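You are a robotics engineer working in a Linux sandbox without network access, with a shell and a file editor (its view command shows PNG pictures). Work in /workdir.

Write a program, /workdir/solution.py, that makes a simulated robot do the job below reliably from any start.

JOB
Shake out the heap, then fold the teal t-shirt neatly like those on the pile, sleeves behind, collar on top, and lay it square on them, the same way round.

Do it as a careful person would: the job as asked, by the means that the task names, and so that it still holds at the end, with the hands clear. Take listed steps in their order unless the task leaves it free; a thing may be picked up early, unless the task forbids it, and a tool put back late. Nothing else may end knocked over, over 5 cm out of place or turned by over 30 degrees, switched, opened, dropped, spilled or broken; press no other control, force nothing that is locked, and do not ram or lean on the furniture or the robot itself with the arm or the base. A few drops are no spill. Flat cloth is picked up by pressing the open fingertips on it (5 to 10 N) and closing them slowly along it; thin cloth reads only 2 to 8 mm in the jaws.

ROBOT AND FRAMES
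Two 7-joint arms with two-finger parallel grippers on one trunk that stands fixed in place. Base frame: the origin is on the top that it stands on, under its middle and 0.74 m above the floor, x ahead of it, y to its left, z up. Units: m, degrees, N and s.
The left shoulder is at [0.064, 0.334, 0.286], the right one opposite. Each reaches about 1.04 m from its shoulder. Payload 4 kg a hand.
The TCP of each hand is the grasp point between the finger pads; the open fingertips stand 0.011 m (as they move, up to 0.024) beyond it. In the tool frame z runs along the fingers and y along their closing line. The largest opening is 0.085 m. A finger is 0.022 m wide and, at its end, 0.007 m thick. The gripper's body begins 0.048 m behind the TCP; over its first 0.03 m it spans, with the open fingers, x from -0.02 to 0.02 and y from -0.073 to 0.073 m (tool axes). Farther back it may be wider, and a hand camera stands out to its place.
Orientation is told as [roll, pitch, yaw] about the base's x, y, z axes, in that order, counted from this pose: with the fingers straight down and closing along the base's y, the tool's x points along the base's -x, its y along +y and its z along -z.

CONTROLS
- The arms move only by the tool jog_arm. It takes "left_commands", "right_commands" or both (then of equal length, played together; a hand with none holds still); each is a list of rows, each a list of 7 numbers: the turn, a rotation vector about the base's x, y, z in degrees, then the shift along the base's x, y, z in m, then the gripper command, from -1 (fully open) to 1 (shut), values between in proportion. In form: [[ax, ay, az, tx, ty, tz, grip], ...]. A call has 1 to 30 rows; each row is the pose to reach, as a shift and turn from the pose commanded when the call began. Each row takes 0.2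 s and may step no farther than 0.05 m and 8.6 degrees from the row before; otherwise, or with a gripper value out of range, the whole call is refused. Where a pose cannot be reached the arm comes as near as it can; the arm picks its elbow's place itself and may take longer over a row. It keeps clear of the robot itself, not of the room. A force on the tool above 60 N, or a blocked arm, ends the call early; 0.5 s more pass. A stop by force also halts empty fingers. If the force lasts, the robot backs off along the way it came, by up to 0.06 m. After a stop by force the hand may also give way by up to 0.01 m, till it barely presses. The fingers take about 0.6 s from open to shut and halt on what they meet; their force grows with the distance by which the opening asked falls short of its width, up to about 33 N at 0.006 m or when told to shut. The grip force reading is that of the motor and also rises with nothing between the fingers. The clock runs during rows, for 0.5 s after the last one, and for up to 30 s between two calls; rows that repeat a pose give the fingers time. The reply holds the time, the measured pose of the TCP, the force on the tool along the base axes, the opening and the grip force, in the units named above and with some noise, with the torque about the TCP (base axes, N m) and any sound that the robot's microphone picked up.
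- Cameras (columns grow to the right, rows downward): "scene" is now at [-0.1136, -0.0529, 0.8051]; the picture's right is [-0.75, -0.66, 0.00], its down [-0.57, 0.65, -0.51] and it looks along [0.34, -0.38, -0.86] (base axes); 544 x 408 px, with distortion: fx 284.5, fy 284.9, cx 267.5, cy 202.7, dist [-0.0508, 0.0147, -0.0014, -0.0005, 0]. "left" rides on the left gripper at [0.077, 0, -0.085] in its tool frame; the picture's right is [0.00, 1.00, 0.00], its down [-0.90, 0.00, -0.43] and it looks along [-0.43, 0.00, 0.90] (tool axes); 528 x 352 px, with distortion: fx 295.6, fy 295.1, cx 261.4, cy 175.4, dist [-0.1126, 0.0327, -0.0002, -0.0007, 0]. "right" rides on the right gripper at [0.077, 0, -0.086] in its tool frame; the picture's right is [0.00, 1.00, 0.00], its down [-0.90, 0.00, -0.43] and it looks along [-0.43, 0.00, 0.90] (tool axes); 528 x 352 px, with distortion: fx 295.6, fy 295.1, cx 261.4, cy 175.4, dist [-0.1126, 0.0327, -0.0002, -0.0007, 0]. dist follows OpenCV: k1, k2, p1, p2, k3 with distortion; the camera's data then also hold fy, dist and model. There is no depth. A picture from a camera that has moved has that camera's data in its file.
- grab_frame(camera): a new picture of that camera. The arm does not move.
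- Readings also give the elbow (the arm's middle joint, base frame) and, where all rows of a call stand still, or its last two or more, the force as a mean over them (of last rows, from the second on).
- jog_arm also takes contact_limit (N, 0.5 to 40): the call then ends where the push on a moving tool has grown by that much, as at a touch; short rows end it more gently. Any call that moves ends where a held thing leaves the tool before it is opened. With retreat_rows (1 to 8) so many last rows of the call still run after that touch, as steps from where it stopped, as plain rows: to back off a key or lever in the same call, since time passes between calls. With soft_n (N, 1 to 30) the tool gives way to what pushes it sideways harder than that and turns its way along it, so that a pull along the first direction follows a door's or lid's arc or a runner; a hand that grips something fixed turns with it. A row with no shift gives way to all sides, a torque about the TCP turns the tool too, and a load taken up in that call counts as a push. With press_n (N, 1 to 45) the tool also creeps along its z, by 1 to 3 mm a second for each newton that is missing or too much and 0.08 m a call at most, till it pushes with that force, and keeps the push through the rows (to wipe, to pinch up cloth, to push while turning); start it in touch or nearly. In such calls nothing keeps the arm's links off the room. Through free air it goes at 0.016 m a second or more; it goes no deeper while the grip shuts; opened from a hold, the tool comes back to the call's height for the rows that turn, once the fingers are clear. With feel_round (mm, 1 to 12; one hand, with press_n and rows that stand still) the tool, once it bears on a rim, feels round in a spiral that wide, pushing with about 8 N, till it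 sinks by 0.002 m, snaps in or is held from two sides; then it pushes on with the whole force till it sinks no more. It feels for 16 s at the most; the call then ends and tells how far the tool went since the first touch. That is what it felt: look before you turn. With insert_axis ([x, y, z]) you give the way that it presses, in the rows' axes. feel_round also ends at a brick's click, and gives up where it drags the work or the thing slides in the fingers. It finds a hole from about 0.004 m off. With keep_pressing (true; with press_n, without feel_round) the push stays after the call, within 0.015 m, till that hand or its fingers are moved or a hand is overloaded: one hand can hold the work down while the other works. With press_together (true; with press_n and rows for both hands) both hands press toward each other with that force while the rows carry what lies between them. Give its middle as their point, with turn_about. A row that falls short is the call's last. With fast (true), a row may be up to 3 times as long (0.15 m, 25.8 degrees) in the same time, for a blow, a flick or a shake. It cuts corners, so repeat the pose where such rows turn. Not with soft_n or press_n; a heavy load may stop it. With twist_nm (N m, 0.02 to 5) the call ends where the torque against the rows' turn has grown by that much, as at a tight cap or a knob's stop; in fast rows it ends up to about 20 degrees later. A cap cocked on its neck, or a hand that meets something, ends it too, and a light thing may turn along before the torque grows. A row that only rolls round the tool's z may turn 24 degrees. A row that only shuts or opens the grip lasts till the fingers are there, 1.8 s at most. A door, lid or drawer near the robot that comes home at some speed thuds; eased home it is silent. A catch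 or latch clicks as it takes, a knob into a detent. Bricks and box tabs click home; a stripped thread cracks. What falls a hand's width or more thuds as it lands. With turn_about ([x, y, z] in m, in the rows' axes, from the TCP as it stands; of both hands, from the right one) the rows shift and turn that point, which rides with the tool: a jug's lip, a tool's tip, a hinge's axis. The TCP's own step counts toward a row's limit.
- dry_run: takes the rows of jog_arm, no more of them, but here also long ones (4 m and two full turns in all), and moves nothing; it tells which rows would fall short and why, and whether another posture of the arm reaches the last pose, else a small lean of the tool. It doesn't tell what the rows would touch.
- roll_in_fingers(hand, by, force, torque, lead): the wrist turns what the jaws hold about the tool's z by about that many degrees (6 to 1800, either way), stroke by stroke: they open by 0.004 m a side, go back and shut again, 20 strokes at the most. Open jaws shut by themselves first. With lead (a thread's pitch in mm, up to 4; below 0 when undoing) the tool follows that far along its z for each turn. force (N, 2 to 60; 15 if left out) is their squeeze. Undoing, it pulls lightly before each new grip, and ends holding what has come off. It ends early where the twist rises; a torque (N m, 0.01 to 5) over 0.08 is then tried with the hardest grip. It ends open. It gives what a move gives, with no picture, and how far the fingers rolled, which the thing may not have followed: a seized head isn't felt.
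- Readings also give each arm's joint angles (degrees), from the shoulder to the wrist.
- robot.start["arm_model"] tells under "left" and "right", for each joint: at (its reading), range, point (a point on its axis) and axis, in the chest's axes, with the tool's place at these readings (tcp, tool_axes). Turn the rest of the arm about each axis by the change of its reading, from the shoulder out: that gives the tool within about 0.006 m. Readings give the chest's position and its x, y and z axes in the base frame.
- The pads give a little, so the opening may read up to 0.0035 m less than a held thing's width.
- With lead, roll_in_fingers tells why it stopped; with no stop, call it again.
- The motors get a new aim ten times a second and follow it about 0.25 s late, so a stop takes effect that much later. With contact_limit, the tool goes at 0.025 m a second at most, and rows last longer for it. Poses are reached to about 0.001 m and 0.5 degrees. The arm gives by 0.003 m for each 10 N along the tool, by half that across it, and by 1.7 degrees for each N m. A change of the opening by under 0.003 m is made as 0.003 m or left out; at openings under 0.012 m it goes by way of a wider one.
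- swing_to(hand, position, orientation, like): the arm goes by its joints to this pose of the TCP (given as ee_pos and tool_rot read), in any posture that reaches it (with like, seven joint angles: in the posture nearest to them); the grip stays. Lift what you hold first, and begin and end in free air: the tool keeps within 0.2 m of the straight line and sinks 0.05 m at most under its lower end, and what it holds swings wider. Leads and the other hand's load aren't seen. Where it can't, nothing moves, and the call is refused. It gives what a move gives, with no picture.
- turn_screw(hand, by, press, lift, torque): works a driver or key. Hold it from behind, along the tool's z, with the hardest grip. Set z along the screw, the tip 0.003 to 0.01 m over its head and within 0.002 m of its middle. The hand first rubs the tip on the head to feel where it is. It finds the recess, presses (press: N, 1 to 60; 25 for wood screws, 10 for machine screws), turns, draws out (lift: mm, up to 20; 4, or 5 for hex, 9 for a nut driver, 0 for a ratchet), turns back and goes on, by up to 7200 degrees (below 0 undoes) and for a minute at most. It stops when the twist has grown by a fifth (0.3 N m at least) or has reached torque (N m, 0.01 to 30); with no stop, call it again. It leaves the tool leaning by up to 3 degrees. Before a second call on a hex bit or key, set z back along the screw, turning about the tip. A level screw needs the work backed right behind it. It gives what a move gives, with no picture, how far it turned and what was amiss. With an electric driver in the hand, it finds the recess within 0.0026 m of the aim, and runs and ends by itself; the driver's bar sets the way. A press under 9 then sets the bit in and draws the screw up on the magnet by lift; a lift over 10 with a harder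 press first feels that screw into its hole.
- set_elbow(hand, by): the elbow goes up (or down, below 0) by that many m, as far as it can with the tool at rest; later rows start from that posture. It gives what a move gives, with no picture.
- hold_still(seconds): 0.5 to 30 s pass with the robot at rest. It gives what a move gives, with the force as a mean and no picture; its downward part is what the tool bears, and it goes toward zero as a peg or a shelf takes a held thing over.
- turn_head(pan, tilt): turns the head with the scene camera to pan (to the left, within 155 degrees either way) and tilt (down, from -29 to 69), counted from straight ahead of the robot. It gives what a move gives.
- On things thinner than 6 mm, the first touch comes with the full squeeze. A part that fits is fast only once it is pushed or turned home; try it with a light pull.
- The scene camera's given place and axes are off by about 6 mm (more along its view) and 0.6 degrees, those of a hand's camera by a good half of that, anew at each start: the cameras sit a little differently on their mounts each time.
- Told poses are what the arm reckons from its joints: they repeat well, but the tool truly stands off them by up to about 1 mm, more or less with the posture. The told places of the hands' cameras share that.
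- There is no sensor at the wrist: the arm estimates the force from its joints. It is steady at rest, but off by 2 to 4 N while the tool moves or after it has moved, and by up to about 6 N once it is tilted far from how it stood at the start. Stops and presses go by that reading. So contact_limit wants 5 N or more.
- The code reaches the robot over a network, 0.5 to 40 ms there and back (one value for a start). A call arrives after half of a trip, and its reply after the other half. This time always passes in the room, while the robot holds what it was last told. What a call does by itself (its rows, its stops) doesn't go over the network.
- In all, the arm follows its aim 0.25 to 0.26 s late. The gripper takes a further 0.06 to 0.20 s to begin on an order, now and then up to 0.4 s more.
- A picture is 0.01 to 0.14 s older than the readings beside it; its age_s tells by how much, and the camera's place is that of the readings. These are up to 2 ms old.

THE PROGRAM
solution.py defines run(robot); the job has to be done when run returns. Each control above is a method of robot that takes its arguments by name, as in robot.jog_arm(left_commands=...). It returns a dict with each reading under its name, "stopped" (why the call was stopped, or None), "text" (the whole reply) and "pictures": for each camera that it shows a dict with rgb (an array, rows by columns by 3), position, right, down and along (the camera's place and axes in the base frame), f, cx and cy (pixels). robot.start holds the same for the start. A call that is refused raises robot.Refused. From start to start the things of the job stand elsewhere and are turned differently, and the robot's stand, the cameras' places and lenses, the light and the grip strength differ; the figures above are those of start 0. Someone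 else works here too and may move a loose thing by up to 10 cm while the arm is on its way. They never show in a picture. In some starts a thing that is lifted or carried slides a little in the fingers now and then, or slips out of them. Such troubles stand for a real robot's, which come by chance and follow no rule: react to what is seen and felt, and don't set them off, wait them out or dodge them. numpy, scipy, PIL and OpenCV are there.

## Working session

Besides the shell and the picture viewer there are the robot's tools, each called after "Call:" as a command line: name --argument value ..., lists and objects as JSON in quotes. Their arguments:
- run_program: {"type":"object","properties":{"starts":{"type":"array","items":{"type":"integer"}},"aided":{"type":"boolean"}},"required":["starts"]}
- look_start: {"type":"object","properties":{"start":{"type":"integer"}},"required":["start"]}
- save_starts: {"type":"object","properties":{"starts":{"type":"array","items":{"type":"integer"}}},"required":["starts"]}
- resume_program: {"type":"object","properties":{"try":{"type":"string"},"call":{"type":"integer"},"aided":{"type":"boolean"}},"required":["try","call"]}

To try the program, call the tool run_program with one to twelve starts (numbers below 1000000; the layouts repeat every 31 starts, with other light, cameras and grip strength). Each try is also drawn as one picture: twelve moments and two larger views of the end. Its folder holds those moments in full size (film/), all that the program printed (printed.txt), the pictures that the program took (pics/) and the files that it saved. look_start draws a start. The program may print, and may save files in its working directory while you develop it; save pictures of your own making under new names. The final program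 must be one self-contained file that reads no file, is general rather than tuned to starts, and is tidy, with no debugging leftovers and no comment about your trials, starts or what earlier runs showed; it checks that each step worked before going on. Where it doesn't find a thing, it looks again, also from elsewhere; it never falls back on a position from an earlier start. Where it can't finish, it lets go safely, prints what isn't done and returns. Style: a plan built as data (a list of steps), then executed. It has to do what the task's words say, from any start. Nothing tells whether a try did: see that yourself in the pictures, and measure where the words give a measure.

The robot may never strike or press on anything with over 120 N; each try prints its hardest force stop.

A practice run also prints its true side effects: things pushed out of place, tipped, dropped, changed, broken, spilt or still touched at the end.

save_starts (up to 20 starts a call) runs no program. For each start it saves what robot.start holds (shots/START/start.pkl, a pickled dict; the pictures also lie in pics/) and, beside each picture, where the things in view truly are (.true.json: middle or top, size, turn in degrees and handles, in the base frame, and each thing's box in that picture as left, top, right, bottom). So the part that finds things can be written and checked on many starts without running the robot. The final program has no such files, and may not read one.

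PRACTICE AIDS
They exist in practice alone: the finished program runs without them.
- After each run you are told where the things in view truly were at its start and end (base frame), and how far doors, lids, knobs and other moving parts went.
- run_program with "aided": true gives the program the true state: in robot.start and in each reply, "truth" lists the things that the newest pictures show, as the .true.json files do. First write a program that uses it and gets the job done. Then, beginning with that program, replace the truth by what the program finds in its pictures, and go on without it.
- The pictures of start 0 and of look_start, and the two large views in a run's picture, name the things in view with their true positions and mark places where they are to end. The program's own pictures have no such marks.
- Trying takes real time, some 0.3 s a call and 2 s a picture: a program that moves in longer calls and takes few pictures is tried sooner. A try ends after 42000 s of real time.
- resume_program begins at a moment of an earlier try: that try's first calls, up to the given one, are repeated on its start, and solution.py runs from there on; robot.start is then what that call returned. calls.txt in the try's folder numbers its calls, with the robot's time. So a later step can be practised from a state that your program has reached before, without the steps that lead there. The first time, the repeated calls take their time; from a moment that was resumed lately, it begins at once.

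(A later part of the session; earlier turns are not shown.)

```bash
cd /workdir; sed -n 300,540p src/f_steps.py; cat src/g_plan.py
```

```text
        self.rig.approach(route)
        self.rig.follow(route, 1)
        self.pile = replace(self.pile, origin=self.pile.at(self.pile.of(goal.origin)[0]))

    def let_go(self):
        """Put down what the hands hold, open them and raise them clear of the cloth."""
        rig = self.rig
        holding = [hand for hand in HANDS if rig.holds(hand)]
        keys = {}
        for hand in HANDS:
            pose = rig.pose(hand)
            here = Key(pose[:3], pose[3], rig.state[hand + '_width'] + 0.03 * (rig.gap[hand] == 0), pose[4:])
            keys[hand] = [here] * 3 + [replace(here, point=lifted(pose[:2], max(pose[2], HOVER)))]
            if hand in holding:
                low = replace(here, point=lifted(pose[:2], min(pose[2], 0.1)), gap=0.0)
                keys[hand] = [low] + release_keys(low, 0.035)
        rig.play(rig.rows(self.route_on(keys), 1))
        if holding:
            self.around = ring(np.mean([rig.pose(hand)[:2] for hand in holding], 0), 0.3)

    # ---- steps

    def rest(self):
        if not self.rig.travel({hand: self.rig.rests(hand)[2] for hand in HANDS}):
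            raise Trouble("the arms don't get to their rests")

    def calibrate(self):
        points = self.survey()
        for hand in HANDS:
            home = SHOULDER[hand][:2]
            out = points[np.argmin(np.abs(norm(points - home) - 0.4) + 0.5 * norm(points - points.mean(0)))] - home
            self.rig.calibrate(hand, home + np.clip(norm(out), 0.36, 0.44) * unit(out))

    def find(self):
        points = self.survey()
        view, _ = self.look(points, height=0.03)
        if not (self.pile and self.pile_stands(view)):
            near = (self.pile or view.frame).origin
            view, whole = self.look_for_folded(points, near, least_print=PRINT_AREA)
            self.measure_pile(view.xy[whole].mean(0))
        if self.folded and not self.loose_in(view):
            self.on_pile = True
            raise Trouble('the shirt has come down on the pile', 'top')
        if self.collar:
            self.laid, self.collar, self.on_pile = None, None, False
        self.around = bounds(view.xy[self.shirt_in(view) & ~view.covered_by(self.pile, 0.025)], 0.04)
        self.place = plan_pile_place(self.pile)
        self.flat_lays = plan_flat_lays(self.table, self.pile, self.place)
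        self.shaken_lay = self.flat_lays and plan_shaken_lay(self.table, self.pile, self.flat_lays)
        if not self.shaken_lay:
            raise Trouble('there is no room to spread the shirt')

    def unstack(self):
        place = folded_place(self.pile, self.flat)
        self.run_tracks(carry_tracks(like(self.pile, self.pile), place, self.pile, self.deeper), firm=False)
        self.around, self.on_pile = ring(place.origin, 0.18), False
        self.look_at_shirt(place.angle)
        self.collar = collar_points(place, place.of(self.outline)[0].max() - 0.008)

    def unfold(self):
        """Lift the shirt by its collar and lay it out at full length."""
        lays = [lay.from_collar(shift) for lay in self.flat_lays.values() for shift in (0, 0.06, 0.12)]
        self.shake_by(self.collar, *lays)

    def shake_out(self):
        view, shirt = self.look_at_shirt()
        loose = shirt & ~view.covered_by(self.pile, 0.012)
        if not self.laid and view.area(loose) > OPEN_AREA:
            self.laid = Frame(view.frame.origin, hem_way(view, loose) + 180)
        if self.laid:
            self.shake_by(self.sleeve_tips(), replace(self.shaken_lay, drop=SHAKEN_DROP[0]))
        else:
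            self.shake_by(self.farthest_corners(view, shirt), self.shaken_lay)

    def spread(self):
        view, shirt = self.look_at_shirt(self.laid.angle)
        if not self.pile_stands(view):
            raise Trouble('the pile has been moved', 'find')
        hem = self.hem_corners()
        face_up = self.front_is_up(view, shirt, Frame(hem.mean(0), bearing(hem[0] - hem[1]) - 90))
        _, lay, route, count = spreads(hem, face_up, self.flat_lays, self.pile, self.deeper)
        if not lay or route.cost > 3 * TOO_HARD:
            front_near = self.shaken_lay.forward == face_up
            self.shaken_lay = plan_shaken_lay(self.table, self.pile, self.flat_lays, front_near) or self.shaken_lay
            raise Trouble('the hem lies where the hands cannot get at it', 'shake')
        self.taut = self.shake_and_lay(lay, route, count) / lay.width
        self.flat, self.laid = lay.frame, Frame(lay.frame.at(lay.run), lay.frame.angle + 180)
        self.on_pile = bool(raised_by(self.pile, lay.frame))

    def measure_flat(self):
        view, shirt = self.look_at_shirt(self.flat.angle)
        way = hem_way(view, shirt & (self.on_pile | ~view.covered_by(self.pile, 0.012)), self.flat.angle, 0.04)
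        if abs(way - self.flat.angle) > 20:
            self.laid = Frame(self.laid.origin, way + 180)
            raise Trouble("it wasn't held by its hem", 'shake')
        self.align(self.flat.at(BODY))
        for _ in range(2):
            lower = [self.laid.origin] * 3 if self.on_pile else self.middles(BODY)
            self.align(np.vstack([[find_neck(self.outline, self.flat)] * 3, lower]))
        outs = np.array([[self.out(side, s) for s in (0.06, 0.12, 0.18, 0.25, 0.3, 0.36)] for side in (1, -1)])
        least = np.array([0.11, 0.155, 0.135, 0.135, 0.135, 0.13]) - raised_by(self.pile, self.flat) / 2
        narrow = (outs.mean(0) < least).any() or (outs[:, 1:3] < [0.14, 0.115]).any()
        length = np.mean([self.hem_at(side, 0.1) for side in (1, -1)]) + raised_by(self.pile, self.flat)
        if length < 0.38 or narrow or abs(self.taut - 1) > 0.11:
            raise Trouble("the shirt doesn't lie flat", 'shake')
        s, t = self.flat.of(view.xy)
        if view.area(view.printed & shirt & (s < 0.22) & (np.abs(t) < 0.1)) > PRINT_AREA / 2:
            raise Trouble('the shirt lies face up', 'shake' if self.on_pile else 'spread')

    def edge(self, side, station, crease):
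        """Where a side's edge can be pinched on the table, and the crease to fold it about."""
        out = np.nan_to_num(self.out(side, station), nan=0.13)
        s, t = self.flat.of(self.table.within(self.flat.at(station, side * out), 0.006))
        return s, side * t - self.deeper, crease

    def insets(self, side):
        """How far inside the pile's edge to crease at the sleeve and at the hem.

        The creases open again as the folded shirt hangs, the more so the longer the sleeve lies.
        """
        if self.on_pile:
            return 0.021 if side > 0 else 0.028, 0.018
        more = np.interp(np.nan_to_num(self.out(side, SLEEVE_AT)), (0.19, 0.225), (0, 0.005))
        return 0.015 + more, 0.005 + more

    def fold_side(self, side):
        hem, edges = self.hem_at(side, 0.1), []
        for s, seen_at, inset in zip((SLEEVE_AT, hem - 0.018), (0.18, hem - 0.038), self.insets(side)):
            crease = self.pile.width / 2 - inset
            wide = self.out(-side, seen_at) - crease            # the other side, if it is folded
            if abs(wide) < 0.035 and not self.on_pile:
                crease -= 0.7 * wide
            edges.append(self.edge(side, s, crease))
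        self.run_tracks(side_tracks(self.flat, side, edges, self.pile), firm=False)
        self.collar = collar_points(Frame(self.flat.origin, self.flat.angle + 180), 0.0)
        self.look_at_shirt(self.flat.angle)

    def trim(self):
        """Tuck in what still sticks out beyond the strip's sides."""
        def excess(side, s):
            return np.nan_to_num(self.out(side, s)) - half - ground(self.pile, self.flat.at(s)) / 2

        half = self.pile.width / 2
        for _ in range(2):
            if not self.on_pile:
                self.align(self.middles(BODY))
            most, side, station = max((excess(side, s), side, s)
                                      for side in (1, -1) for s in np.arange(0.04, 0.42, 0.01))
            if most < 0.01:
                return
            edge = self.edge(side, station, half - 0.015)
            self.run_tracks(side_tracks(self.flat, side, [edge], self.pile), firm=False)
            self.look_at_shirt(self.flat.angle)

    def fold_half(self):
        self.align_strip()
        s, t = self.flat.of(self.outline)
        shoulders = []
        for side in (1, -1):
            edge = np.nan_to_num(self.out(side, 0.05), nan=1)
            out = min(np.clip(edge - 0.014, *SHOULDERS_OUT), edge - 0.004)
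            shoulders.append((s[np.abs(t - side * out) < 0.003].min() + self.deeper / 2, side * out))
        self.run_tracks(half_tracks(self.flat, shoulders, self.pile))
        middle = self.pile if self.on_pile else Frame(self.flat.at(FOLDED_AT), self.flat.angle)
        self.around, self.stackings = ring(middle.origin, 0.18), 0
        self.collar = collar_points(middle, self.pile.length / 2)

    def fetch_pile(self):
        """See where the pile stands now, and draw it nearer if one hand can't reach it there."""
        before = self.pile
        self.measure_pile(before.origin)
        if norm(self.pile.origin - before.origin) > MOVED:
            self.place = plan_pile_place(self.pile)
        if abs(self.pile.of(self.place.origin)[0]) > 0.04:
            self.home = self.home or self.pile
            self.push_pile(self.place)
            self.measure_pile(self.pile.origin)

    def measure_folded(self):
        view, _ = self.look_at_shirt(self.flat.angle, 0.018)
        outline = view.outline(self.folded_in(view, self.flat.at(FOLDED_AT)))
        box = fit_box(outline, self.flat.angle)
        self.collar = collar_points(box, box.length / 2)
        longer, wider = box.length - self.pile.length - LONGER, box.width - self.pile.width
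        if not (-0.021 < longer < 0.027 and -0.05 < wider < WIDER):
            raise Trouble("it hasn't come out the size of those on the pile", 'unfold')
        self.folded = centred(box, outline, view.locate(self.pile_view, box)[0], self.pile.width + WIDER)

    def look_at_stack(self):
        """The frame of the shirt on the pile, how unlike the pile's print it is, and the edge round both."""
        pile = self.pile
        self.around, self.on_pile = ring(pile.origin, 0.19), True
        self.collar = collar_points(pile, pile.length / 2)
        view, whole = self.look_for_folded(self.around, pile.origin, pile.angle, pile.top + 0.018)
        return *view.locate(self.pile_view, pile), view.outline(whole)

    def measure_stacked(self):
        pile, (top, _, outline) = self.pile, self.look_at_stack()
        if pile.outside(outline).max() > 0.06:
            raise Trouble('it hangs over the pile', 'find')
        s, end = pile.of(outline)[0], pile.length / 2
        fold, collar = np.clip(s.min(), -end - 0.008, -end), max(s.max() - 0.01, end + LONGER)
        box = Box(pile.at((fold + collar) / 2), pile.angle, collar - fold, pile.width)
        self.folded = centred(box, outline, top, pile.width + WIDER)

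    def stack(self):
        goal = self.pile if self.on_pile else replace(self.pile, origin=self.pile.at(0.0, DRIFT))
        self.run_tracks(carry_tracks(self.folded, goal, self.pile, self.deeper), firm=False)
        self.stackings += 1

    def check_stack(self):
        """A shirt that is off its place is laid down once more; one that is out of shape is folded anew."""
        top, misfit, outline = self.look_at_stack()
        along, aside = self.pile.of(top.at(np.array([0.0, self.pile.length / 2])))
        placing = {"it lies off the pile's edges": abs(aside[0]) / 0.028,
                   "its collar isn't in the middle": abs(aside[1]) / 0.034,
                   'it lies askew': abs(wrap(top.angle - self.pile.angle)) / 10}
        faults = {**placing, "it isn't smooth": misfit / 0.33,
                  'something sticks out': self.pile.outside(outline).max() / 0.027,
                  'it is too wide': (np.ptp(self.pile.of(outline)[1]) - self.pile.width) / 0.034,
                  'its fold is in the wrong place': abs(along[0] - 0.012) / 0.038}
        worst = max(faults, key=faults.get)
        if max(placing.values()) > 0.85 and self.stackings < 2:
            raise Trouble(worst, 'top')
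        if faults[worst] > 1:
            raise Trouble(worst)

    def return_pile(self):
        for _ in range(2):
            if self.home is None or abs(self.pile.of(self.home.origin)[0]) < 0.04:
                return
            self.push_pile(self.home)
            pile = self.pile
            view, whole = self.look_for_folded(ring(pile.origin, 0.19), pile.origin, pile.angle, pile.top)
            self.pile = replace(pile, origin=view.xy[whole].mean(0))


# ---------------------------------------------------------------- the plan

@dataclass
class Step:
    name: str
    aim: str
    action: object
    fallback: str               # the step to go back to, unless the trouble names another
    arguments: tuple = ()
    needed: object = bool       # whether the job, as it stands, calls for the step


def beside_pile(job):
    """Where there is no room beside it, the shirt is folded on the pile itself."""
    return not job.on_pile


def carried_there(job):
    return job.collar and job.on_pile and not raised_by(job.pile, job.flat)


PLAN = [
    Step('ready', 'bring the arms into their working posture', Job.rest, 'cameras'),
    Step('cameras', "find how the hands' cameras sit", Job.calibrate, 'find'),
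    Step('find', 'find the heap and the pile', Job.find, 'find'),
    Step('unstack', 'take a badly folded shirt off the pile', Job.unstack, 'find', needed=carried_there),
    Step('unfold', 'undo a fold that went wrong', Job.unfold, 'shake', needed=lambda job: job.collar),
    Step('shake', 'shake out the heap', Job.shake_out, 'shake'),
    Step('room', 'have the pile where it stood', Job.return_pile, 'spread', needed=lambda job: job.home),
    Step('spread', 'lay the shirt out face down', Job.spread, 'shake'),
    Step('measure', 'see that it lies flat', Job.measure_flat, 'shake'),
    Step('left side', 'fold one side and its sleeve onto the back', Job.fold_side, 'measure', (1,)),
    Step('right side', 'fold the other side onto the back', Job.fold_side, 'unfold', (-1,)),
    Step('trim', 'tuck in what sticks out', Job.trim, 'half'),
    Step('half', 'fold it in half, collar on top', Job.fold_half, 'unfold'),
    Step('fetch', 'have the pile within reach of both hands', Job.fetch_pile, 'fetch', needed=beside_pile),
    Step('size', "see that it has the pile's size", Job.measure_folded, 'unfold', needed=beside_pile),
    Step('top', 'see how it lies on the pile', Job.measure_stacked, 'unfold', needed=lambda job: job.on_pile),
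    Step('stack', 'lift it by its fold and lay it square on the pile', Job.stack, 'size'),
    Step('check', 'see that it lies square on the pile', Job.check_stack, 'unstack'),
    Step('return', 'leave the pile where it stood', Job.return_pile, 'return', needed=lambda job: job.home),
    Step('clear', 'take the hands away', Job.rest, 'clear'),
]
MOST_SETBACKS = 15
PATIENCE = 1800             # seconds, after which a setback ends the work


def attempt(job, step):
    try:
        if step.needed(job):
            step.action(job, *step.arguments)
    except (ValueError, IndexError) as error:       # an edge was measured where none is to be seen
        raise Trouble("I can't make sense of what I see", 'find') from error


def run(robot):
    job, names = Job(robot), [step.name for step in PLAN]
    index = setbacks = 0
    while index < len(PLAN):
        step = PLAN[index]
        try:
            attempt(job, step)
            index, job.deeper = index + 1, 0.0
        except Trouble as trouble:
            setbacks += 1
            with suppress(Trouble):
                job.let_go()
            if setbacks > MOST_SETBACKS or job.rig.state['time_s'] > PATIENCE:
                with suppress(Trouble):
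                    job.return_pile()
                left = [later.aim for later in PLAN[index:] if later.needed(job)]
                print(f'Giving up, as {trouble}. Not done:', '; '.join(left))
                return
            if isinstance(trouble, Missed) and job.deeper < 0.03:
                job.deeper += 0.012
            else:
                index, job.deeper = names.index(trouble.then or step.fallback), 0.0
```

```bash
cd /workdir; cat src/z_dev.py | sed -n 1,150p; cut -c1-220 runs/035_start603/log.txt | sed -n 1,90p
```

```text
# ================================================================ DEV
import time, traceback
_LOG=open('log.txt','w',buffering=1); _T0=time.time(); _JOB=[None]; _N=[0]; _STEP=['']; _CALLS=[0]; _RESUME=[None]
def _r(x):
    if isinstance(x,np.ndarray): return np.round(x,3).tolist()
    if isinstance(x,(float,np.floating)): return round(float(x),3)
    return x
def log(*a):
    t=_JOB[0].rig.state['time_s'] if _JOB[0] else 0
    print('%6.1f %5.0f'%(t,time.time()-_T0),*[_r(x) for x in a],file=_LOG)
def _hands(rig):
    return ' '.join('%s w%.4f g%.0f z%.3f F%s'%(h[0],rig.state[h+'_width'],rig.state[h+'_gripper_force'],rig.state[h+'_ee_pos'][2],rig.state[h+'_contact_force']) for h in HANDS)
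_call=Rig.call
def _call2(self,name,**a):
    try: out=_call(self,name,**a)
    except Trouble as e: log('   REFUSED',name,a.get('hand'),_r(np.array(a.get('position',0))),str(e)[:260]); raise
    _CALLS[0]+=1
    if out.get('stopped'): log('   STOP',name,out['stopped'][:120])
    for l in out.get('text','').split('\n'):
        if name!='set_elbow' and 'out of reach' in l or 'sound' in l or 'heard' in l or 'short' in l: log('   NOTE',l[:200])
    if name=='set_elbow' or name=='swing_to' and self.elbow_drift(a['hand'])>0.03: log('  ',name,a['hand'],self.elbow_drift(a['hand']),self.state[a['hand']+'_joint angles'])
    if name=='jog_arm':
        for h in HANDS:
            e=norm(Arm(h,self.pose(h)).elbow-self.state[h+'_elbow'])
            if e>0.13 and h+'_commands' in a: log('   elbow off',h,e,'twist',round(float(Arm(h,self.pose(h)).twist)),self.state[h+'_joint angles'])
    if name=='grab_frame' and self.state.get(a['camera']+'_ee_pos',[0,0,1])[2]>0.22:
        for t in out.get('truth') or []:
            if t['name']=='teal t-shirt': log('   truth own',t['own_corners'],'neck',t['neck'],'top',t['top_z'],'open',t['lies_open'],*(['corners',t['corners']] if _STEP[0] in ('size','top','check','return') else []))
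    return out
Rig.call=_call2
def _after(cls,name,f):
    g=getattr(cls,name)
    def w(self,*a,**k):
        out=g(self,*a,**k); f(self,out,*a,**k); return out
    setattr(cls,name,w)
_after(Rig,'work_fingers',lambda s,o,h,g,**k:len(g)>1 and log('   regrip',_hands(s)))
_after(Rig,'pinch',lambda s,o,*a,**k:log('   pinched',_hands(s)))
_after(Job,'stretch',lambda s,o,*a:log('   taut',o[4],_hands(s.rig)))
_after(Job,'measure_pile',lambda s,o,*a:log('   pile',s.pile.origin,s.pile.angle,s.pile.length,s.pile.width,s.pile.top))
_fb=fit_box
def fit_box(*a):
    f=_fb(*a); log('   box',f.origin,f.angle,f.length,f.width,'sticks',f.outside(a[0]).max()); return f
_after(Job,'front_is_up',lambda s,o,*a:log('   front up',o))
_after(Rig,'feel_height',lambda s,o,*a:log('   felt',o))
_app=Rig.approach
def _app2(self,route):
    log('   route %.1f'%route.cost,*['%s at %s yaw %.0f lean %.0f/%.0f'%(h[0],_r(p[1,:2]),p[1,3],norm(p[1,4:]),norm(p[:,4:]).max()) for h,p in route.poses.items()])
    if _JOB[0] is not None and getattr(_JOB[0],'_view',None) is not None:
        v,name=_JOB[0]._view; im=cv2.imread(name)
        if im is not None:
            for h,p in route.poses.items():
                def px(xy): return tuple(int(round((v.ticks[-1]-c)/v.cell)) for c in v.frame.of(xy)[::-1])
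                d=0.022*heading(p[1,3]+90); cv2.line(im,px(p[1,:2]-d),px(p[1,:2]+d),(0,0,255) if h=='left' else (255,0,255),1)
                cv2.circle(im,px(p[1,:2]),2,(0,0,255),-1)
            cv2.imwrite(name,im)
    return _app(self,route)
Rig.approach=_app2
def _saved(job,out,*a,**k):
    v=out[0]; _N[0]+=1; name='v%02d_%s.png'%(_N[0],_STEP[0].replace(' ',''))
    im=v.rgb[...,::-1].astype(np.uint8).copy(); im[~v.clear]//=2
    if job.pile is not None: im[(np.abs(job.pile.outside(v.xy))<0.001)&(np.indices(im.shape[:2]).sum(0)%6<2)]=(0,255,255)
    cv2.imwrite(name,im[::-1,::-1]); job._view=(v,name); log('   look',name,out[1],'eye',v.picture.position)
_after(Job,'look',_saved)
def _widths(job,*a,**k):
    s,t=job.flat.of(job.outline)
    log('   outline s',s.min(),s.max(),' '.join('%.2f:%.0f/%.0f'%(st,-1000*job.out(-1,st),1000*job.out(1,st)) for st in (0.03,0.06,0.12,0.18,0.24,0.3,0.36,0.4)))
_after(Job,'fold_side',_widths); _after(Job,'measure_flat',_widths); _after(Job,'align_strip',_widths); _after(Job,'calibrate',lambda j,o:log('   cameras',{h:_r(e) for h,e in j.rig.camera_error.items()})); _after(TopView,'shift_from',lambda v,o,*a:log('   shifted',*o)); _after(Job,'trim',_widths)
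_after(Job,'shift_under',lambda s,o,*a:log('   shift',a[0],o))
import pickle,dataclasses
def _pack(x):
    if dataclasses.is_dataclass(x): return ('DC',type(x).__name__,{k:_pack(v) for k,v in vars(x).items()})
    if isinstance(x,TopView): return ('TV',dict(x.picture.data,position=x.picture.position),x.picture.clear>0,_pack(x.frame),x.height,-x.ticks[0],x.cell)
    if isinstance(x,dict): return {k:_pack(v) for k,v in x.items()}
    if isinstance(x,list): return [_pack(v) for v in x]
    return x
def _unpack(x):
    if isinstance(x,tuple) and x and isinstance(x[0],str) and x[0]=='DC':
        c=globals()[x[1]]; names={f.name for f in dataclasses.fields(c)}; return c(**{k:_unpack(v) for k,v in x[2].items() if k in names})
    if isinstance(x,tuple) and x and isinstance(x[0],str) and x[0]=='TV':
        p=Picture(x[1],BODY_BALLS[:1,:3],[0],False); p.clear=x[2].astype(np.float32); return TopView(p,_unpack(x[3]),x[4],x[5],x[6])
    if isinstance(x,dict): return {k:_unpack(v) for k,v in x.items()}
    if isinstance(x,list): return [_unpack(v) for v in x]
    return x
def _dump(job,name):
    pickle.dump(_pack({k:v for k,v in dict(vars(job),_cam=job.rig.camera_error).items() if k not in ('rig','_view')}),open(name,'wb'))
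def resume(run,call,step,**over):
    def load(job):
        vars(job).update(_unpack(pickle.load(open('/workdir/runs/%s/state_%03d.pkl'%(run,call),'rb')))); vars(job).update(over); job.rig.camera_error=getattr(job,'_cam',{}); _CALLS[0]=call
    _RESUME[0]=(load,step)
def _trace(rig,tag):
    out=rig.robot.grab_frame(camera='scene'); _CALLS[0]+=1; _N[0]+=1
    cv2.imwrite('s%02d_%s.png'%(_N[0],tag),np.array(out['pictures']['scene']['rgb'])[...,::-1])
    t=[t for t in out.get('truth') or [] if t['name']=='teal t-shirt']
    log('   trace',tag,*[(h[0],_r(rig.pose(h)[:3]),_r(rig.pose(h)[3:].round())) for h in HANDS],*[(k,t[0][k]) for k in ('centre','neck','corners') if t])
class _Over(Exception): pass
_CAP=[1e9]; _END=[None,False]
for _s in PLAN:
    def _mk(st):
        def act(job,*a):
            _JOB[0]=job
            if _RESUME[0]:
                if _RESUME[0][1]!=st.name: return None
                _RESUME[0][0](job); _RESUME[0]=None
            if job.rig.state['time_s']>_CAP[0] and st.name not in ('check','return','clear'): raise _Over()
            if _END[0]==st.name and _END[1]: raise _Over()
            if st.name=='check': _END[1]=True
            _STEP[0]=st.name; log('STEP',st.name,'after call',_CALLS[0]); _dump(job,'state_%03d.pkl'%_CALLS[0])
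            try: return getattr(job,name)(*a)
            except Trouble as e: log('TROUBLE',e,'->',e.then,_hands(job.rig)); raise
            except _Over: raise
            except Exception: log(traceback.format_exc()); raise
        name=st.action.__name__; return act
    _s.action=_mk(_s); _s.needed=(lambda need,name:lambda job:_RESUME[0][1]==name if _RESUME[0] else need(job))(_s.needed,_s.name)
_IDS=@IDS@
def which(robot):
    t=[t for t in robot.start.get('truth') or [] if 'folded' in t['name']]
    if not t: return -1
    return min(_IDS,key=lambda s:np.abs(np.array(_IDS[s])-t[0]['centre'][:2]).sum())
_run=run
def run(robot):
    if 'variant' in globals(): variant(which(robot))
    try: _run(robot)
    except _Over: log('TIME CAP')
    log('END')
def _aim(job,*a,**k):
    log('   lays',{k:(_r(v.frame.origin),_r(v.frame.angle),v.forward,_r(v.run),_r(v.cost)) for k,v in dict(job.flat_lays,shaken=job.shaken_lay).items() if v},'place',job.place.origin)
_after(Job,'find',_aim)
def _close(job,*a,**k):
    rig,pile=job.rig,job.pile
    if not hasattr(rig.robot,'dry_run'): return
    opts=[(float(Arm(h,p).strain(pile))+abs(w)/60+abs(l-30)/10,h,p) for h in HANDS for w in (0,30,-30,60,-60) for l in (30,15,0)
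          for p in [np.r_[pile.at(0.09)+(0.05+l/300)*heading(pile.angle+w),0.15+(30-l)/500,pile.angle+w,l*heading(pile.angle+w)]]]
    c,h,p=min(opts,key=lambda o:o[0])
    if rig.travel({h:p,other_hand(h):rig.rests(other_hand(h))[2]}):
        cv2.imwrite('close%02d.png'%_N[0],rig.picture(h).rgb[...,::-1].astype(np.uint8))
        q=p.copy(); q[2]+=0.1; rig.swing(h,q)
_cs=Job.check_stack; _FORCE=[0,'unstack']
def _cs2(job):
    try: _cs(job)
    finally:
        with suppress(Trouble):
            v,p=job.view,job.pile; top,mis=v.locate(job.pile_view,p)
            log('   RESULT',tuple(round(float(x),3) for x in (p.outside(v.outline(job.folded_in(v,p.origin))).max(),*p.of(top.origin),wrap(top.angle-p.angle),mis)))
        if _CLOSE[0]: _close(job)
    if _FORCE[0]: _FORCE[0]-=1; raise Trouble('forced',_FORCE[1])
Job.check_stack=_cs2; _CLOSE=[True]
   0.0     0 STEP ready after call 0
  14.8     9 STEP cameras after call 2
  39.4    35    shifted [-0.007, -0.006] 0.879
  51.2    42    swing_to right 0.034 [47.4, 18.8, -18.3, 71.3, -12.3, 92.3, 94.7]
  63.7    50    shifted [0.001, -0.004] 0.949
  63.7    50    cameras {'left': [0.003, -0.004], 'right': [0.002, -0.001]}
  63.7    50 STEP find after call 17
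  84.0    64    look v01_find.png left eye [0.392, 0.421, 0.503]
  84.9    65    look v02_find.png left eye [0.392, 0.421, 0.503]
  88.0    68    look v03_find.png left eye [0.472, 0.389, 0.503]
  88.0    68    route 0.0 l at [0.474, 0.386] yaw 0 lean 0/0
  98.8    75    STOP jog_arm stopped in row 4 (left hand): the force on the tool changed by as much as was asked; the commanded pose now lies on the 
 100.0    77    STOP jog_arm stopped in row 1 (left hand): the force on the tool changed by as much as was asked; the commanded pose now lies on the 
 101.5    79    felt 0.041
 101.5    80    box [0.474, 0.386] -1.071 0.22 0.186 sticks 0.001
 101.5    80    pile [0.474, 0.386] -1.071 0.22 0.186 0.041
 101.5   269    lays {True: ([0.128, 0.053], -1.071, True, 0.43, 17.813), False: ([0.484, -0.154], 128.929, False, 0.43, 54.721), 'shaken': ([0.33, 0.189], -71.071, True, 0.29, 9.752)} place [0.474, 0.386]
 101.5   269 STEP shake after call 36
 141.2   297    look v04_shake.png left eye [0.208, 0.417, 0.383]
 141.2   299    route 5.4 l at [0.151, 0.507] yaw 121 lean 18/21 r at [0.256, 0.334] yaw 121 lean 6/32
 157.1   310    shift left 0.011
 157.9   311    shift right 0.004
 164.3   380    pinched l w0.0044 g37 z0.027 F[1.1, 1.1, 9.7] r w0.0044 g37 z0.027 F[0.4, 0.2, 6.8]
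 170.1   523    STOP jog_arm stopped in row 1 (right hand): the force on the tool changed by as much as was asked; the commanded pose now lies on the
 171.8   564    STOP jog_arm stopped in row 2 (right hand): the force on the tool changed by as much as was asked; the commanded pose now lies on the
 176.0   656    STOP jog_arm stopped in row 4 (left hand): the force on the tool changed by as much as was asked; the commanded pose now lies on the 
 176.0   656    taut 0.43 l w0.0044 g36 z0.350 F[-2.2, -0.2, -0.4] r w0.0041 g36 z0.349 F[4.1, 1.8, -0.5]
 184.5   844 STEP spread after call 54
 193.1   850    look v05_spread.png right eye [0.367, 0.014, 0.561]
 193.1   851    front up True
 193.1   851    route 5.0 l at [0.486, 0.224] yaw 219 lean 0/19 r at [0.227, 0.136] yaw 19 lean 0/19
 207.5   861    shift left 0.004
 208.3   863    shift right 0.004
 213.6   905    pinched l w0.0022 g36 z0.026 F[-1.3, -0.2, 6.4] r w0.0022 g37 z0.026 F[0.8, -1.1, 7.5]
 219.2  1003    STOP jog_arm stopped in row 2 (right hand): the force on the tool changed by as much as was asked; the commanded pose now lies on the
 219.2  1003    taut 0.308 l w0.0022 g36 z0.471 F[0.3, -3.2, 0.5] r w0.0022 g37 z0.471 F[-0.5, 3.9, -2.3]
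 228.1  1142 STEP measure after call 71
 230.5  1146    swing_to right 0.034 [26.3, 29.0, -14.3, 66.3, -10.7, 89.0, 101.6]
 231.8  1147    look v06_measure.png right eye [0.373, 0.047, 0.441]
 242.7  1155    look v07_measure.png left eye [0.327, 0.093, 0.563]
 242.7  1156    outline s -0.0 0.444 0.03:-108/64 0.06:-164/96 0.12:-189/152 0.18:-179/179 0.24:-149/137 0.30:-149/146 0.36:-146/157 0.40:-146/160
 242.7  1156 STEP left side after call 78
 242.7  1156    route 1.9 r at [0.25, 0.18] yaw 6 lean 6/36 l at [0.559, 0.226] yaw 6 lean 6/28
 251.1  1162    shift right 0.004
 251.9  1163    shift left 0.004
 257.4  1208    pinched l w0.0030 g37 z0.027 F[0.9, 1.2, 4.5] r w0.0019 g37 z0.027 F[1.1, 3.0, 7.7]
 262.3  1288    elbow off right 0.142 twist -34 [-3.7, 30.2, -53.7, 123.3, -21.8, 24.6, -18.2]
 273.1  1298    look v08_leftside.png right eye [0.334, -0.013, 0.561]
 273.1  1298    outline s 0.002 0.45 0.03:-105/61 0.06:-161/83 0.12:-185/84 0.18:-177/105 0.24:-149/97 0.30:-149/98 0.36:-147/95 0.40:-147/95
 273.1  1298 STEP right side after call 92
 273.1  1298    route 3.4 r at [0.282, -0.137] yaw 6 lean 0/13 l at [0.578, -0.07] yaw 6 lean 0/35
 285.1  1307    shift right 0.004
 286.5  1308    shift left 0.006
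 292.0  1359    pinched l w0.0022 g37 z0.027 F[-0.1, 0.3, 3.3] r w0.0030 g37 z0.028 F[1.1, -0.7, 4.9]
 306.1  1429    look v09_rightside.png right eye [0.378, 0.01, 0.561]
 306.1  1429    outline s 0.006 0.449 0.03:-47/66 0.06:-50/93 0.12:-54/99 0.18:-56/112 0.24:-62/100 0.30:-68/98 0.36:-76/94 0.40:-82/92
 306.1  1429 STEP trim after call 106
 306.1  1429    outline s -0.0 0.435 0.03:-82/47 0.06:-82/67 0.12:-81/99 0.18:-79/86 0.24:-81/82 0.30:-82/82 0.36:-86/85 0.40:-89/83
 306.1  1429 STEP half after call 106
 306.1  1429    outline s 0.0 0.436 0.03:-79/47 0.06:-80/69 0.12:-80/100 0.18:-79/88 0.24:-81/82 0.30:-83/81 0.36:-87/83 0.40:-91/81
 306.1  1429    route 4.9 l at [0.212, 0.121] yaw 92 lean 0/0 r at [0.178, -0.004] yaw 272 lean 6/22
 326.6  1443    shift left 0.008
 327.4  1444    shift right 0.004
 343.2  1683    regrip l w0.0033 g37 z0.028 F[0.4, 1.7, 6.7] r w0.0041 g13 z0.029 F[0.4, 0.1, 2.5]
 343.2  1683    pinched l w0.0033 g37 z0.028 F[0.4, 1.7, 6.7] r w0.0041 g13 z0.029 F[0.4, 0.1, 2.5]
 350.1  1810 STEP fetch after call 117
 354.3  1813    look v10_fetch.png left eye [0.471, 0.385, 0.502]
 354.3  1814    box [0.474, 0.386] -1.228 0.221 0.188 sticks 0.0
 354.3  1814    pile [0.474, 0.386] -1.228 0.221 0.188 0.041
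 354.3  1814 STEP size after call 120
 363.6  1821    look v11_size.png left eye [0.538, 0.078, 0.503]
 363.6  1821    box [0.577, 0.08] 12.341 0.229 0.206 sticks 0.0
 363.6  1821 TROUBLE it hasn't come out the size of those on the pile -> unfold l w0.0851 g0 z0.395 F[0.5, 1.0, 0.8] r w0.0218 g0 z0.270 F[0.0, 2.8, -3.3]
 365.4  1822 STEP unfold after call 125
 365.4  1830    route 21.3 l at [0.653, 0.162] yaw 102 lean 0/20 r at [0.681, 0.037] yaw 252 lean 12/22
 385.3  1844    shift left 0.006
 386.7  1845    shift right 0.009
 392.1  1914 TROUBLE the right hand caught no cloth -> None l w0.0011 g37 z0.027 F[-0.1, 1.1, 6.3] r w0.0000 g27 z0.017 F[2.8, 1.3, -1.3]
 395.2  1970 STEP unfold after call 135
 395.2  1975    route 20.9 l at [0.642, 0.16] yaw 102 lean 0/20 r at [0.669, 0.035] yaw 252 lean 12/22
 403.9  1989    shift left 0.013
 405.2  1990    shift right 0.027
 411.0  2065 TROUBLE the right hand caught no cloth -> None l w0.0044 g37 z0.030 F[-1.4, -0.6, 6.6] r w0.0000 g30 z0.023 F[0.4, 1.8, 0.7]
 414.1  2106 STEP unfold after call 145
 414.1  2112    route 20.1 l at [0.63, 0.157] yaw 102 lean 0/20 r at [0.657, 0.032] yaw 282 lean 6/22
 424.4  2121    shift left 0.016
 425.8  2123    shift right 0.016
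 432.4  2210    pinched l w0.0052 g34 z0.031 F[0.7, -0.4, 6.4] r w0.0037 g33 z0.031 F[0.5, -1.4, 7.1]
 449.1  2435 STEP shake after call 158
 462.6  2444    look v12_shake.png right eye [0.285, -0.009, 0.561]
```

```bash
cd /workdir; cat dev/last.py dev/steps.py | head -80; ls runs/035_start603 | head -80
```

```text
"""last.py RUN starts... n=2 : the last n top views of each start, in a grid"""
import sys,glob,cv2,numpy as np
opts=dict(a.split('=') for a in sys.argv[1:] if '=' in a); args=[a for a in sys.argv[1:] if '=' not in a]
n=int(opts.get('n',2)); size=int(opts.get('size',200)); crop=int(opts.get('crop',100)); cols=int(opts.get('cols',8))
ims=[]
for a in args:
  for d in sorted(glob.glob(f'/workdir/runs/{a}*')):
    fs=sorted(glob.glob(d+'/v*.png'))
    if 'only' in opts: fs=[f for f in fs if any(k in f.split('/')[-1] for k in opts['only'].split(','))]
    fs=fs[-n:]
    for f in fs:
        im=cv2.imread(f); im=cv2.resize(im[crop:-crop,crop:-crop],(size,size),interpolation=cv2.INTER_AREA if size<im.shape[0]-2*crop else cv2.INTER_CUBIC)
        cv2.putText(im,d.split('/')[-1].replace('start','')+':'+f.split('/')[-1][1:-4],(2,12),0,0.42,(0,0,255),1); ims.append(im)
    ims+=[np.zeros((size,size,3),np.uint8)]*(n-len(fs))
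ims+=[np.zeros((size,size,3),np.uint8)]*(-len(ims)%cols)
cv2.imwrite('/workdir/pics/v.png',np.vstack([np.hstack(ims[i:i+cols]) for i in range(0,len(ims),cols)]))
"""steps.py 'runglob ...' [steps] [size] [crop]: one row per run, last view of each step (first pass)"""
import sys,glob,os,cv2,numpy as np
runs=[d for g in sys.argv[1].split() for d in sorted(glob.glob('/workdir/runs/'+g))]
steps=(sys.argv[2] if len(sys.argv)>2 else 'measure,leftside,rightside,trim,check').split(',')
size=int(sys.argv[3]) if len(sys.argv)>3 else 380; crop=int(sys.argv[4]) if len(sys.argv)>4 else 150
rows=[]
for d in runs:
    fs=sorted(glob.glob(d+'/v*.png')); end=[i for i,f in enumerate(fs) if 'check' in f]; fs=fs[:end[0]+1] if end else fs; row=[]
    for st in steps:
        f=[f for f in fs if st in os.path.basename(f)]
        if not f: row.append(np.zeros((size,size,3),np.uint8)); continue
        im=cv2.imread(f[-1]); c=len(im)//2; k=100 if st in('check','size') else crop; im=cv2.resize(im[c-k:c+k,c-k:c+k],(size,size),interpolation=cv2.INTER_CUBIC)
        cv2.putText(im,os.path.basename(d).replace('start','')+' '+os.path.basename(f[-1])[1:-4],(2,14),0,0.45,(0,0,255),1); row.append(im)
    rows.append(np.hstack(row))
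cv2.imwrite('/workdir/pics/v.png',np.vstack(rows))
calls.txt
film
film.png
log.txt
pics
printed.txt
solution.py
state_000.pkl
state_002.pkl
state_017.pkl
state_036.pkl
state_054.pkl
state_071.pkl
state_078.pkl
state_092.pkl
state_106.pkl
state_117.pkl
state_120.pkl
state_125.pkl
state_135.pkl
state_145.pkl
state_158.pkl
state_176.pkl
state_193.pkl
state_201.pkl
state_218.pkl
state_222.pkl
state_236.pkl
state_250.pkl
state_261.pkl
state_265.pkl
state_269.pkl
state_283.pkl
state_302.pkl
state_319.pkl
state_327.pkl
state_345.pkl
state_363.pkl
v01_find.png
v02_find.png
v03_find.png
v04_shake.png
v05_spread.png
v06_measure.png
v07_measure.png
v08_leftside.png
v09_rightside.png
v10_fetch.png
v11_size.png
v12_shake.png
v13_spread.png
v14_measure.png
v15_measure.png
v16_spread.png
v17_measure.png
v18_leftside.png
v19_rightside.png
v20_fetch.png
v21_size.png
v22_shake.png
v23_spread.png
v24_measure.png
v25_measure.png
v26_shake.png
v27_spread.png
v28_measure.png
v29_measure.png
```

```bash
cd /workdir/dev; python3 last.py 035_start603 n=26 size=260 crop=50 cols=7; cut -c1-200 ../runs/035_start603/log.txt | sed -n 90,220p | grep -v -E "shift|STOP|look"
```

```text
 462.6  2446    route 5.7 l at [0.186, 0.148] yaw 63 lean 12/21 r at [0.197, -0.074] yaw 93 lean 0/32
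 483.1  2528    pinched l w0.0048 g36 z0.029 F[0.4, 0.3, 6.9] r w0.0041 g36 z0.027 F[1.7, -0.1, 6.7]
 491.4  2675    taut 0.337 l w0.0044 g37 z0.432 F[-3.6, -1.9, -0.1] r w0.0041 g36 z0.432 F[5.6, 2.4, -0.6]
 500.6  2812 STEP spread after call 176
 509.5  2824    front up False
 509.5  2824    route 6.7 l at [0.291, 0.146] yaw 0 lean 0/19 r at [0.537, 0.148] yaw 0 lean 0/24
 525.8  2863    pinched l w0.0022 g37 z0.026 F[-0.5, -1.8, 7.9] r w0.0037 g37 z0.028 F[-2.5, -0.8, 9.8]
 531.9  2929    taut 0.288 l w0.0022 g36 z0.472 F[-0.3, -1.8, 0.4] r w0.0037 g37 z0.469 F[-0.1, 0.9, -2.6]
 541.0  3015 STEP measure after call 193
 552.4  3024 TROUBLE the shirt lies face up -> spread l w0.0851 g0 z0.270 F[-0.2, -1.0, 0.6] r w0.0847 g0 z0.458 F[1.3, 0.1, -0.4]
 554.7  3025 STEP spread after call 201
 567.5  3034    front up True
 567.5  3035    route 4.3 l at [0.567, 0.186] yaw 91 lean 0/35 r at [0.571, -0.09] yaw 91 lean 0/19
 590.9  3080    pinched l w0.0033 g36 z0.026 F[-1.2, 0.3, 8.0] r w0.0033 g37 z0.028 F[-3.1, -0.6, 8.1]
 596.3  3133    taut 0.3 l w0.0033 g37 z0.470 F[-1.5, -1.2, -1.3] r w0.0033 g37 z0.469 F[2.0, 2.8, -2.7]
 606.6  3224 STEP measure after call 218
 613.8  3230    outline s 0.0 0.417 0.03:-117/85 0.06:-171/139 0.12:-226/186 0.18:-192/174 0.24:-153/160 0.30:-157/159 0.36:-160/154 0.40:-168/124
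 613.8  3230 STEP left side after call 222
 613.8  3230    route 5.7 r at [0.221, -0.139] yaw 306 lean 6/35 l at [0.093, 0.075] yaw 336 lean 12/30
 629.3  3279    pinched l w0.0033 g37 z0.029 F[-1.4, 0.1, 8.9] r w0.0104 g1 z0.028 F[1.4, 0.6, 10.3]
 646.5  3346    outline s 0.002 0.423 0.03:-115/63 0.06:-171/76 0.12:-227/85 0.18:-192/87 0.24:-155/91 0.30:-157/89 0.36:-157/83 0.40:-165/69
 646.5  3346 STEP right side after call 236
 646.5  3346    route 4.7 r at [0.548, 0.08] yaw 306 lean 0/13 l at [0.325, 0.28] yaw 306 lean 6/40
 662.7  3374    pinched l w0.0022 g37 z0.027 F[1.0, -0.1, 8.9] r w0.0022 g37 z0.026 F[0.3, 1.5, 5.2]
 678.7  3419    outline s -0.001 0.435 0.03:-33/100 0.06:-31/122 0.12:-36/118 0.18:-44/116 0.24:-50/111 0.30:-58/106 0.36:-64/102 0.40:-66/82
 678.7  3419 STEP trim after call 250
 678.7  3419    outline s -0.0 0.438 0.03:-79/68 0.06:-73/82 0.12:-74/81 0.18:-77/81 0.24:-79/82 0.30:-81/82 0.36:-83/83 0.40:-82/40
 678.7  3419 STEP half after call 250
 678.7  3419    outline s -0.0 0.439 0.03:-83/65 0.06:-77/78 0.12:-77/78 0.18:-79/79 0.24:-80/81 0.30:-81/81 0.36:-82/84 0.40:-81/nan
 678.7  3419    route 29.0 r at [0.31, -0.16] yaw 180 lean 6/50 l at [0.428, -0.118] yaw 390 lean 6/35
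 705.0  3469    pinched l w0.0030 g37 z0.029 F[0.4, 1.2, 7.7] r w0.0030 g37 z0.028 F[0.0, 2.8, 7.0]
 713.3  3535 STEP fetch after call 261
 724.9  3542    box [0.474, 0.385] -0.308 0.22 0.186 sticks 0.0
 724.9  3542    pile [0.474, 0.385] -0.308 0.22 0.186 0.041
 724.9  3542 STEP size after call 265
 730.3  3546    box [0.177, 0.191] 124.764 0.208 0.19 sticks 0.0
 730.3  3546 TROUBLE it hasn't come out the size of those on the pile -> unfold l w0.0851 g0 z0.396 F[0.0, 0.6, -0.1] r w0.0851 g0 z0.396 F[1.2, 2.4, -2.2]
 732.1  3547 STEP unfold after call 269
 732.1  3552    route 37.2 l at [0.183, 0.295] yaw 35 lean 30/35 r at [0.078, 0.222] yaw -25 lean 18/35
 758.9  3669    regrip l w0.0033 g37 z0.028 F[2.1, -1.5, 7.9] r w0.0048 g37 z0.028 F[-1.9, 2.7, 1.3]
 758.9  3669    pinched l w0.0033 g37 z0.028 F[2.1, -1.5, 7.9] r w0.0048 g37 z0.028 F[-1.9, 2.7, 1.3]
 777.2  3860 STEP shake after call 283
 791.7  3871    route 11.7 l at [0.238, 0.119] yaw 41 lean 18/35 r at [0.201, 0.011] yaw 101 lean 6/32
 808.1  3935    pinched l w0.0030 g26 z0.031 F[2.1, -0.3, 6.6] r w0.0052 g37 z0.029 F[0.8, 2.2, 7.3]
 820.4  4061    taut 0.412 l w0.0030 g26 z0.431 F[-2.3, -1.0, -0.4] r w0.0044 g37 z0.433 F[2.6, 0.3, -0.3]
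 828.9  4148 STEP spread after call 302
 836.9  4154    front up False
 836.9  4155    route 10.1 l at [0.23, 0.006] yaw 24 lean 18/19 r at [0.432, 0.143] yaw 34 lean 6/24
 855.6  4198    pinched l w0.0022 g37 z0.027 F[0.1, -0.4, 6.2] r w0.0019 g37 z0.027 F[0.7, -0.8, 9.5]
 863.7  4272    taut 0.337 l w0.0019 g36 z0.470 F[0.1, -4.2, 0.1] r w0.0019 g37 z0.470 F[1.8, 5.8, -1.2]
 873.8  4341 STEP measure after call 319
 891.5  4353 TROUBLE it wasn't held by its hem -> shake l w0.0851 g0 z0.270 F[0.4, 0.1, -0.5] r w0.0851 g0 z0.448 F[1.1, 1.4, -3.4]
 893.5  4355 STEP shake after call 327
 903.4  4362    route 3.0 l at [0.555, 0.223] yaw 11 lean 0/21 r at [0.161, 0.145] yaw 11 lean 0/32
 928.6  4473    regrip l w0.0041 g37 z0.026 F[-0.3, -0.3, 1.7] r w0.0037 g36 z0.026 F[1.1, 0.7, 6.8]
 928.6  4473    pinched l w0.0041 g37 z0.026 F[-0.3, -0.3, 1.7] r w0.0037 g36 z0.026 F[1.1, 0.7, 6.8]
 934.0  4528    taut 0.479 l w0.0041 g36 z0.433 F[-1.8, 0.6, -0.8] r w0.0037 g37 z0.432 F[1.3, 0.6, -1.1]
 942.8  4607 STEP spread after call 345
 951.4  4613    front up False
 951.4  4614    route 13.8 l at [0.225, 0.167] yaw 5 lean 6/19 r at [0.48, 0.234] yaw 25 lean 0/24
 977.4  4748    regrip l w0.0041 g12 z0.028 F[0.6, -0.3, 1.7] r w0.0033 g37 z0.026 F[-0.1, -1.9, 8.1]
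 977.4  4748    pinched l w0.0041 g12 z0.028 F[0.6, -0.3, 1.7] r w0.0033 g37 z0.026 F[-0.1, -1.9, 8.1]
 983.9  4803    taut 0.29 l w0.0041 g12 z0.474 F[0.5, -1.5, 0.0] r w0.0033 g37 z0.468 F[-0.4, 0.8, -1.7]
 993.2  4866 STEP measure after call 363
1009.2  4877 TROUBLE the shirt lies face up -> spread l w0.0851 g0 z0.270 F[0.7, 1.6, -0.7] r w0.0851 g0 z0.451 F[1.8, 0.0, -3.6]
1011.1  4878 TIME CAP
1011.1  4878 END
```

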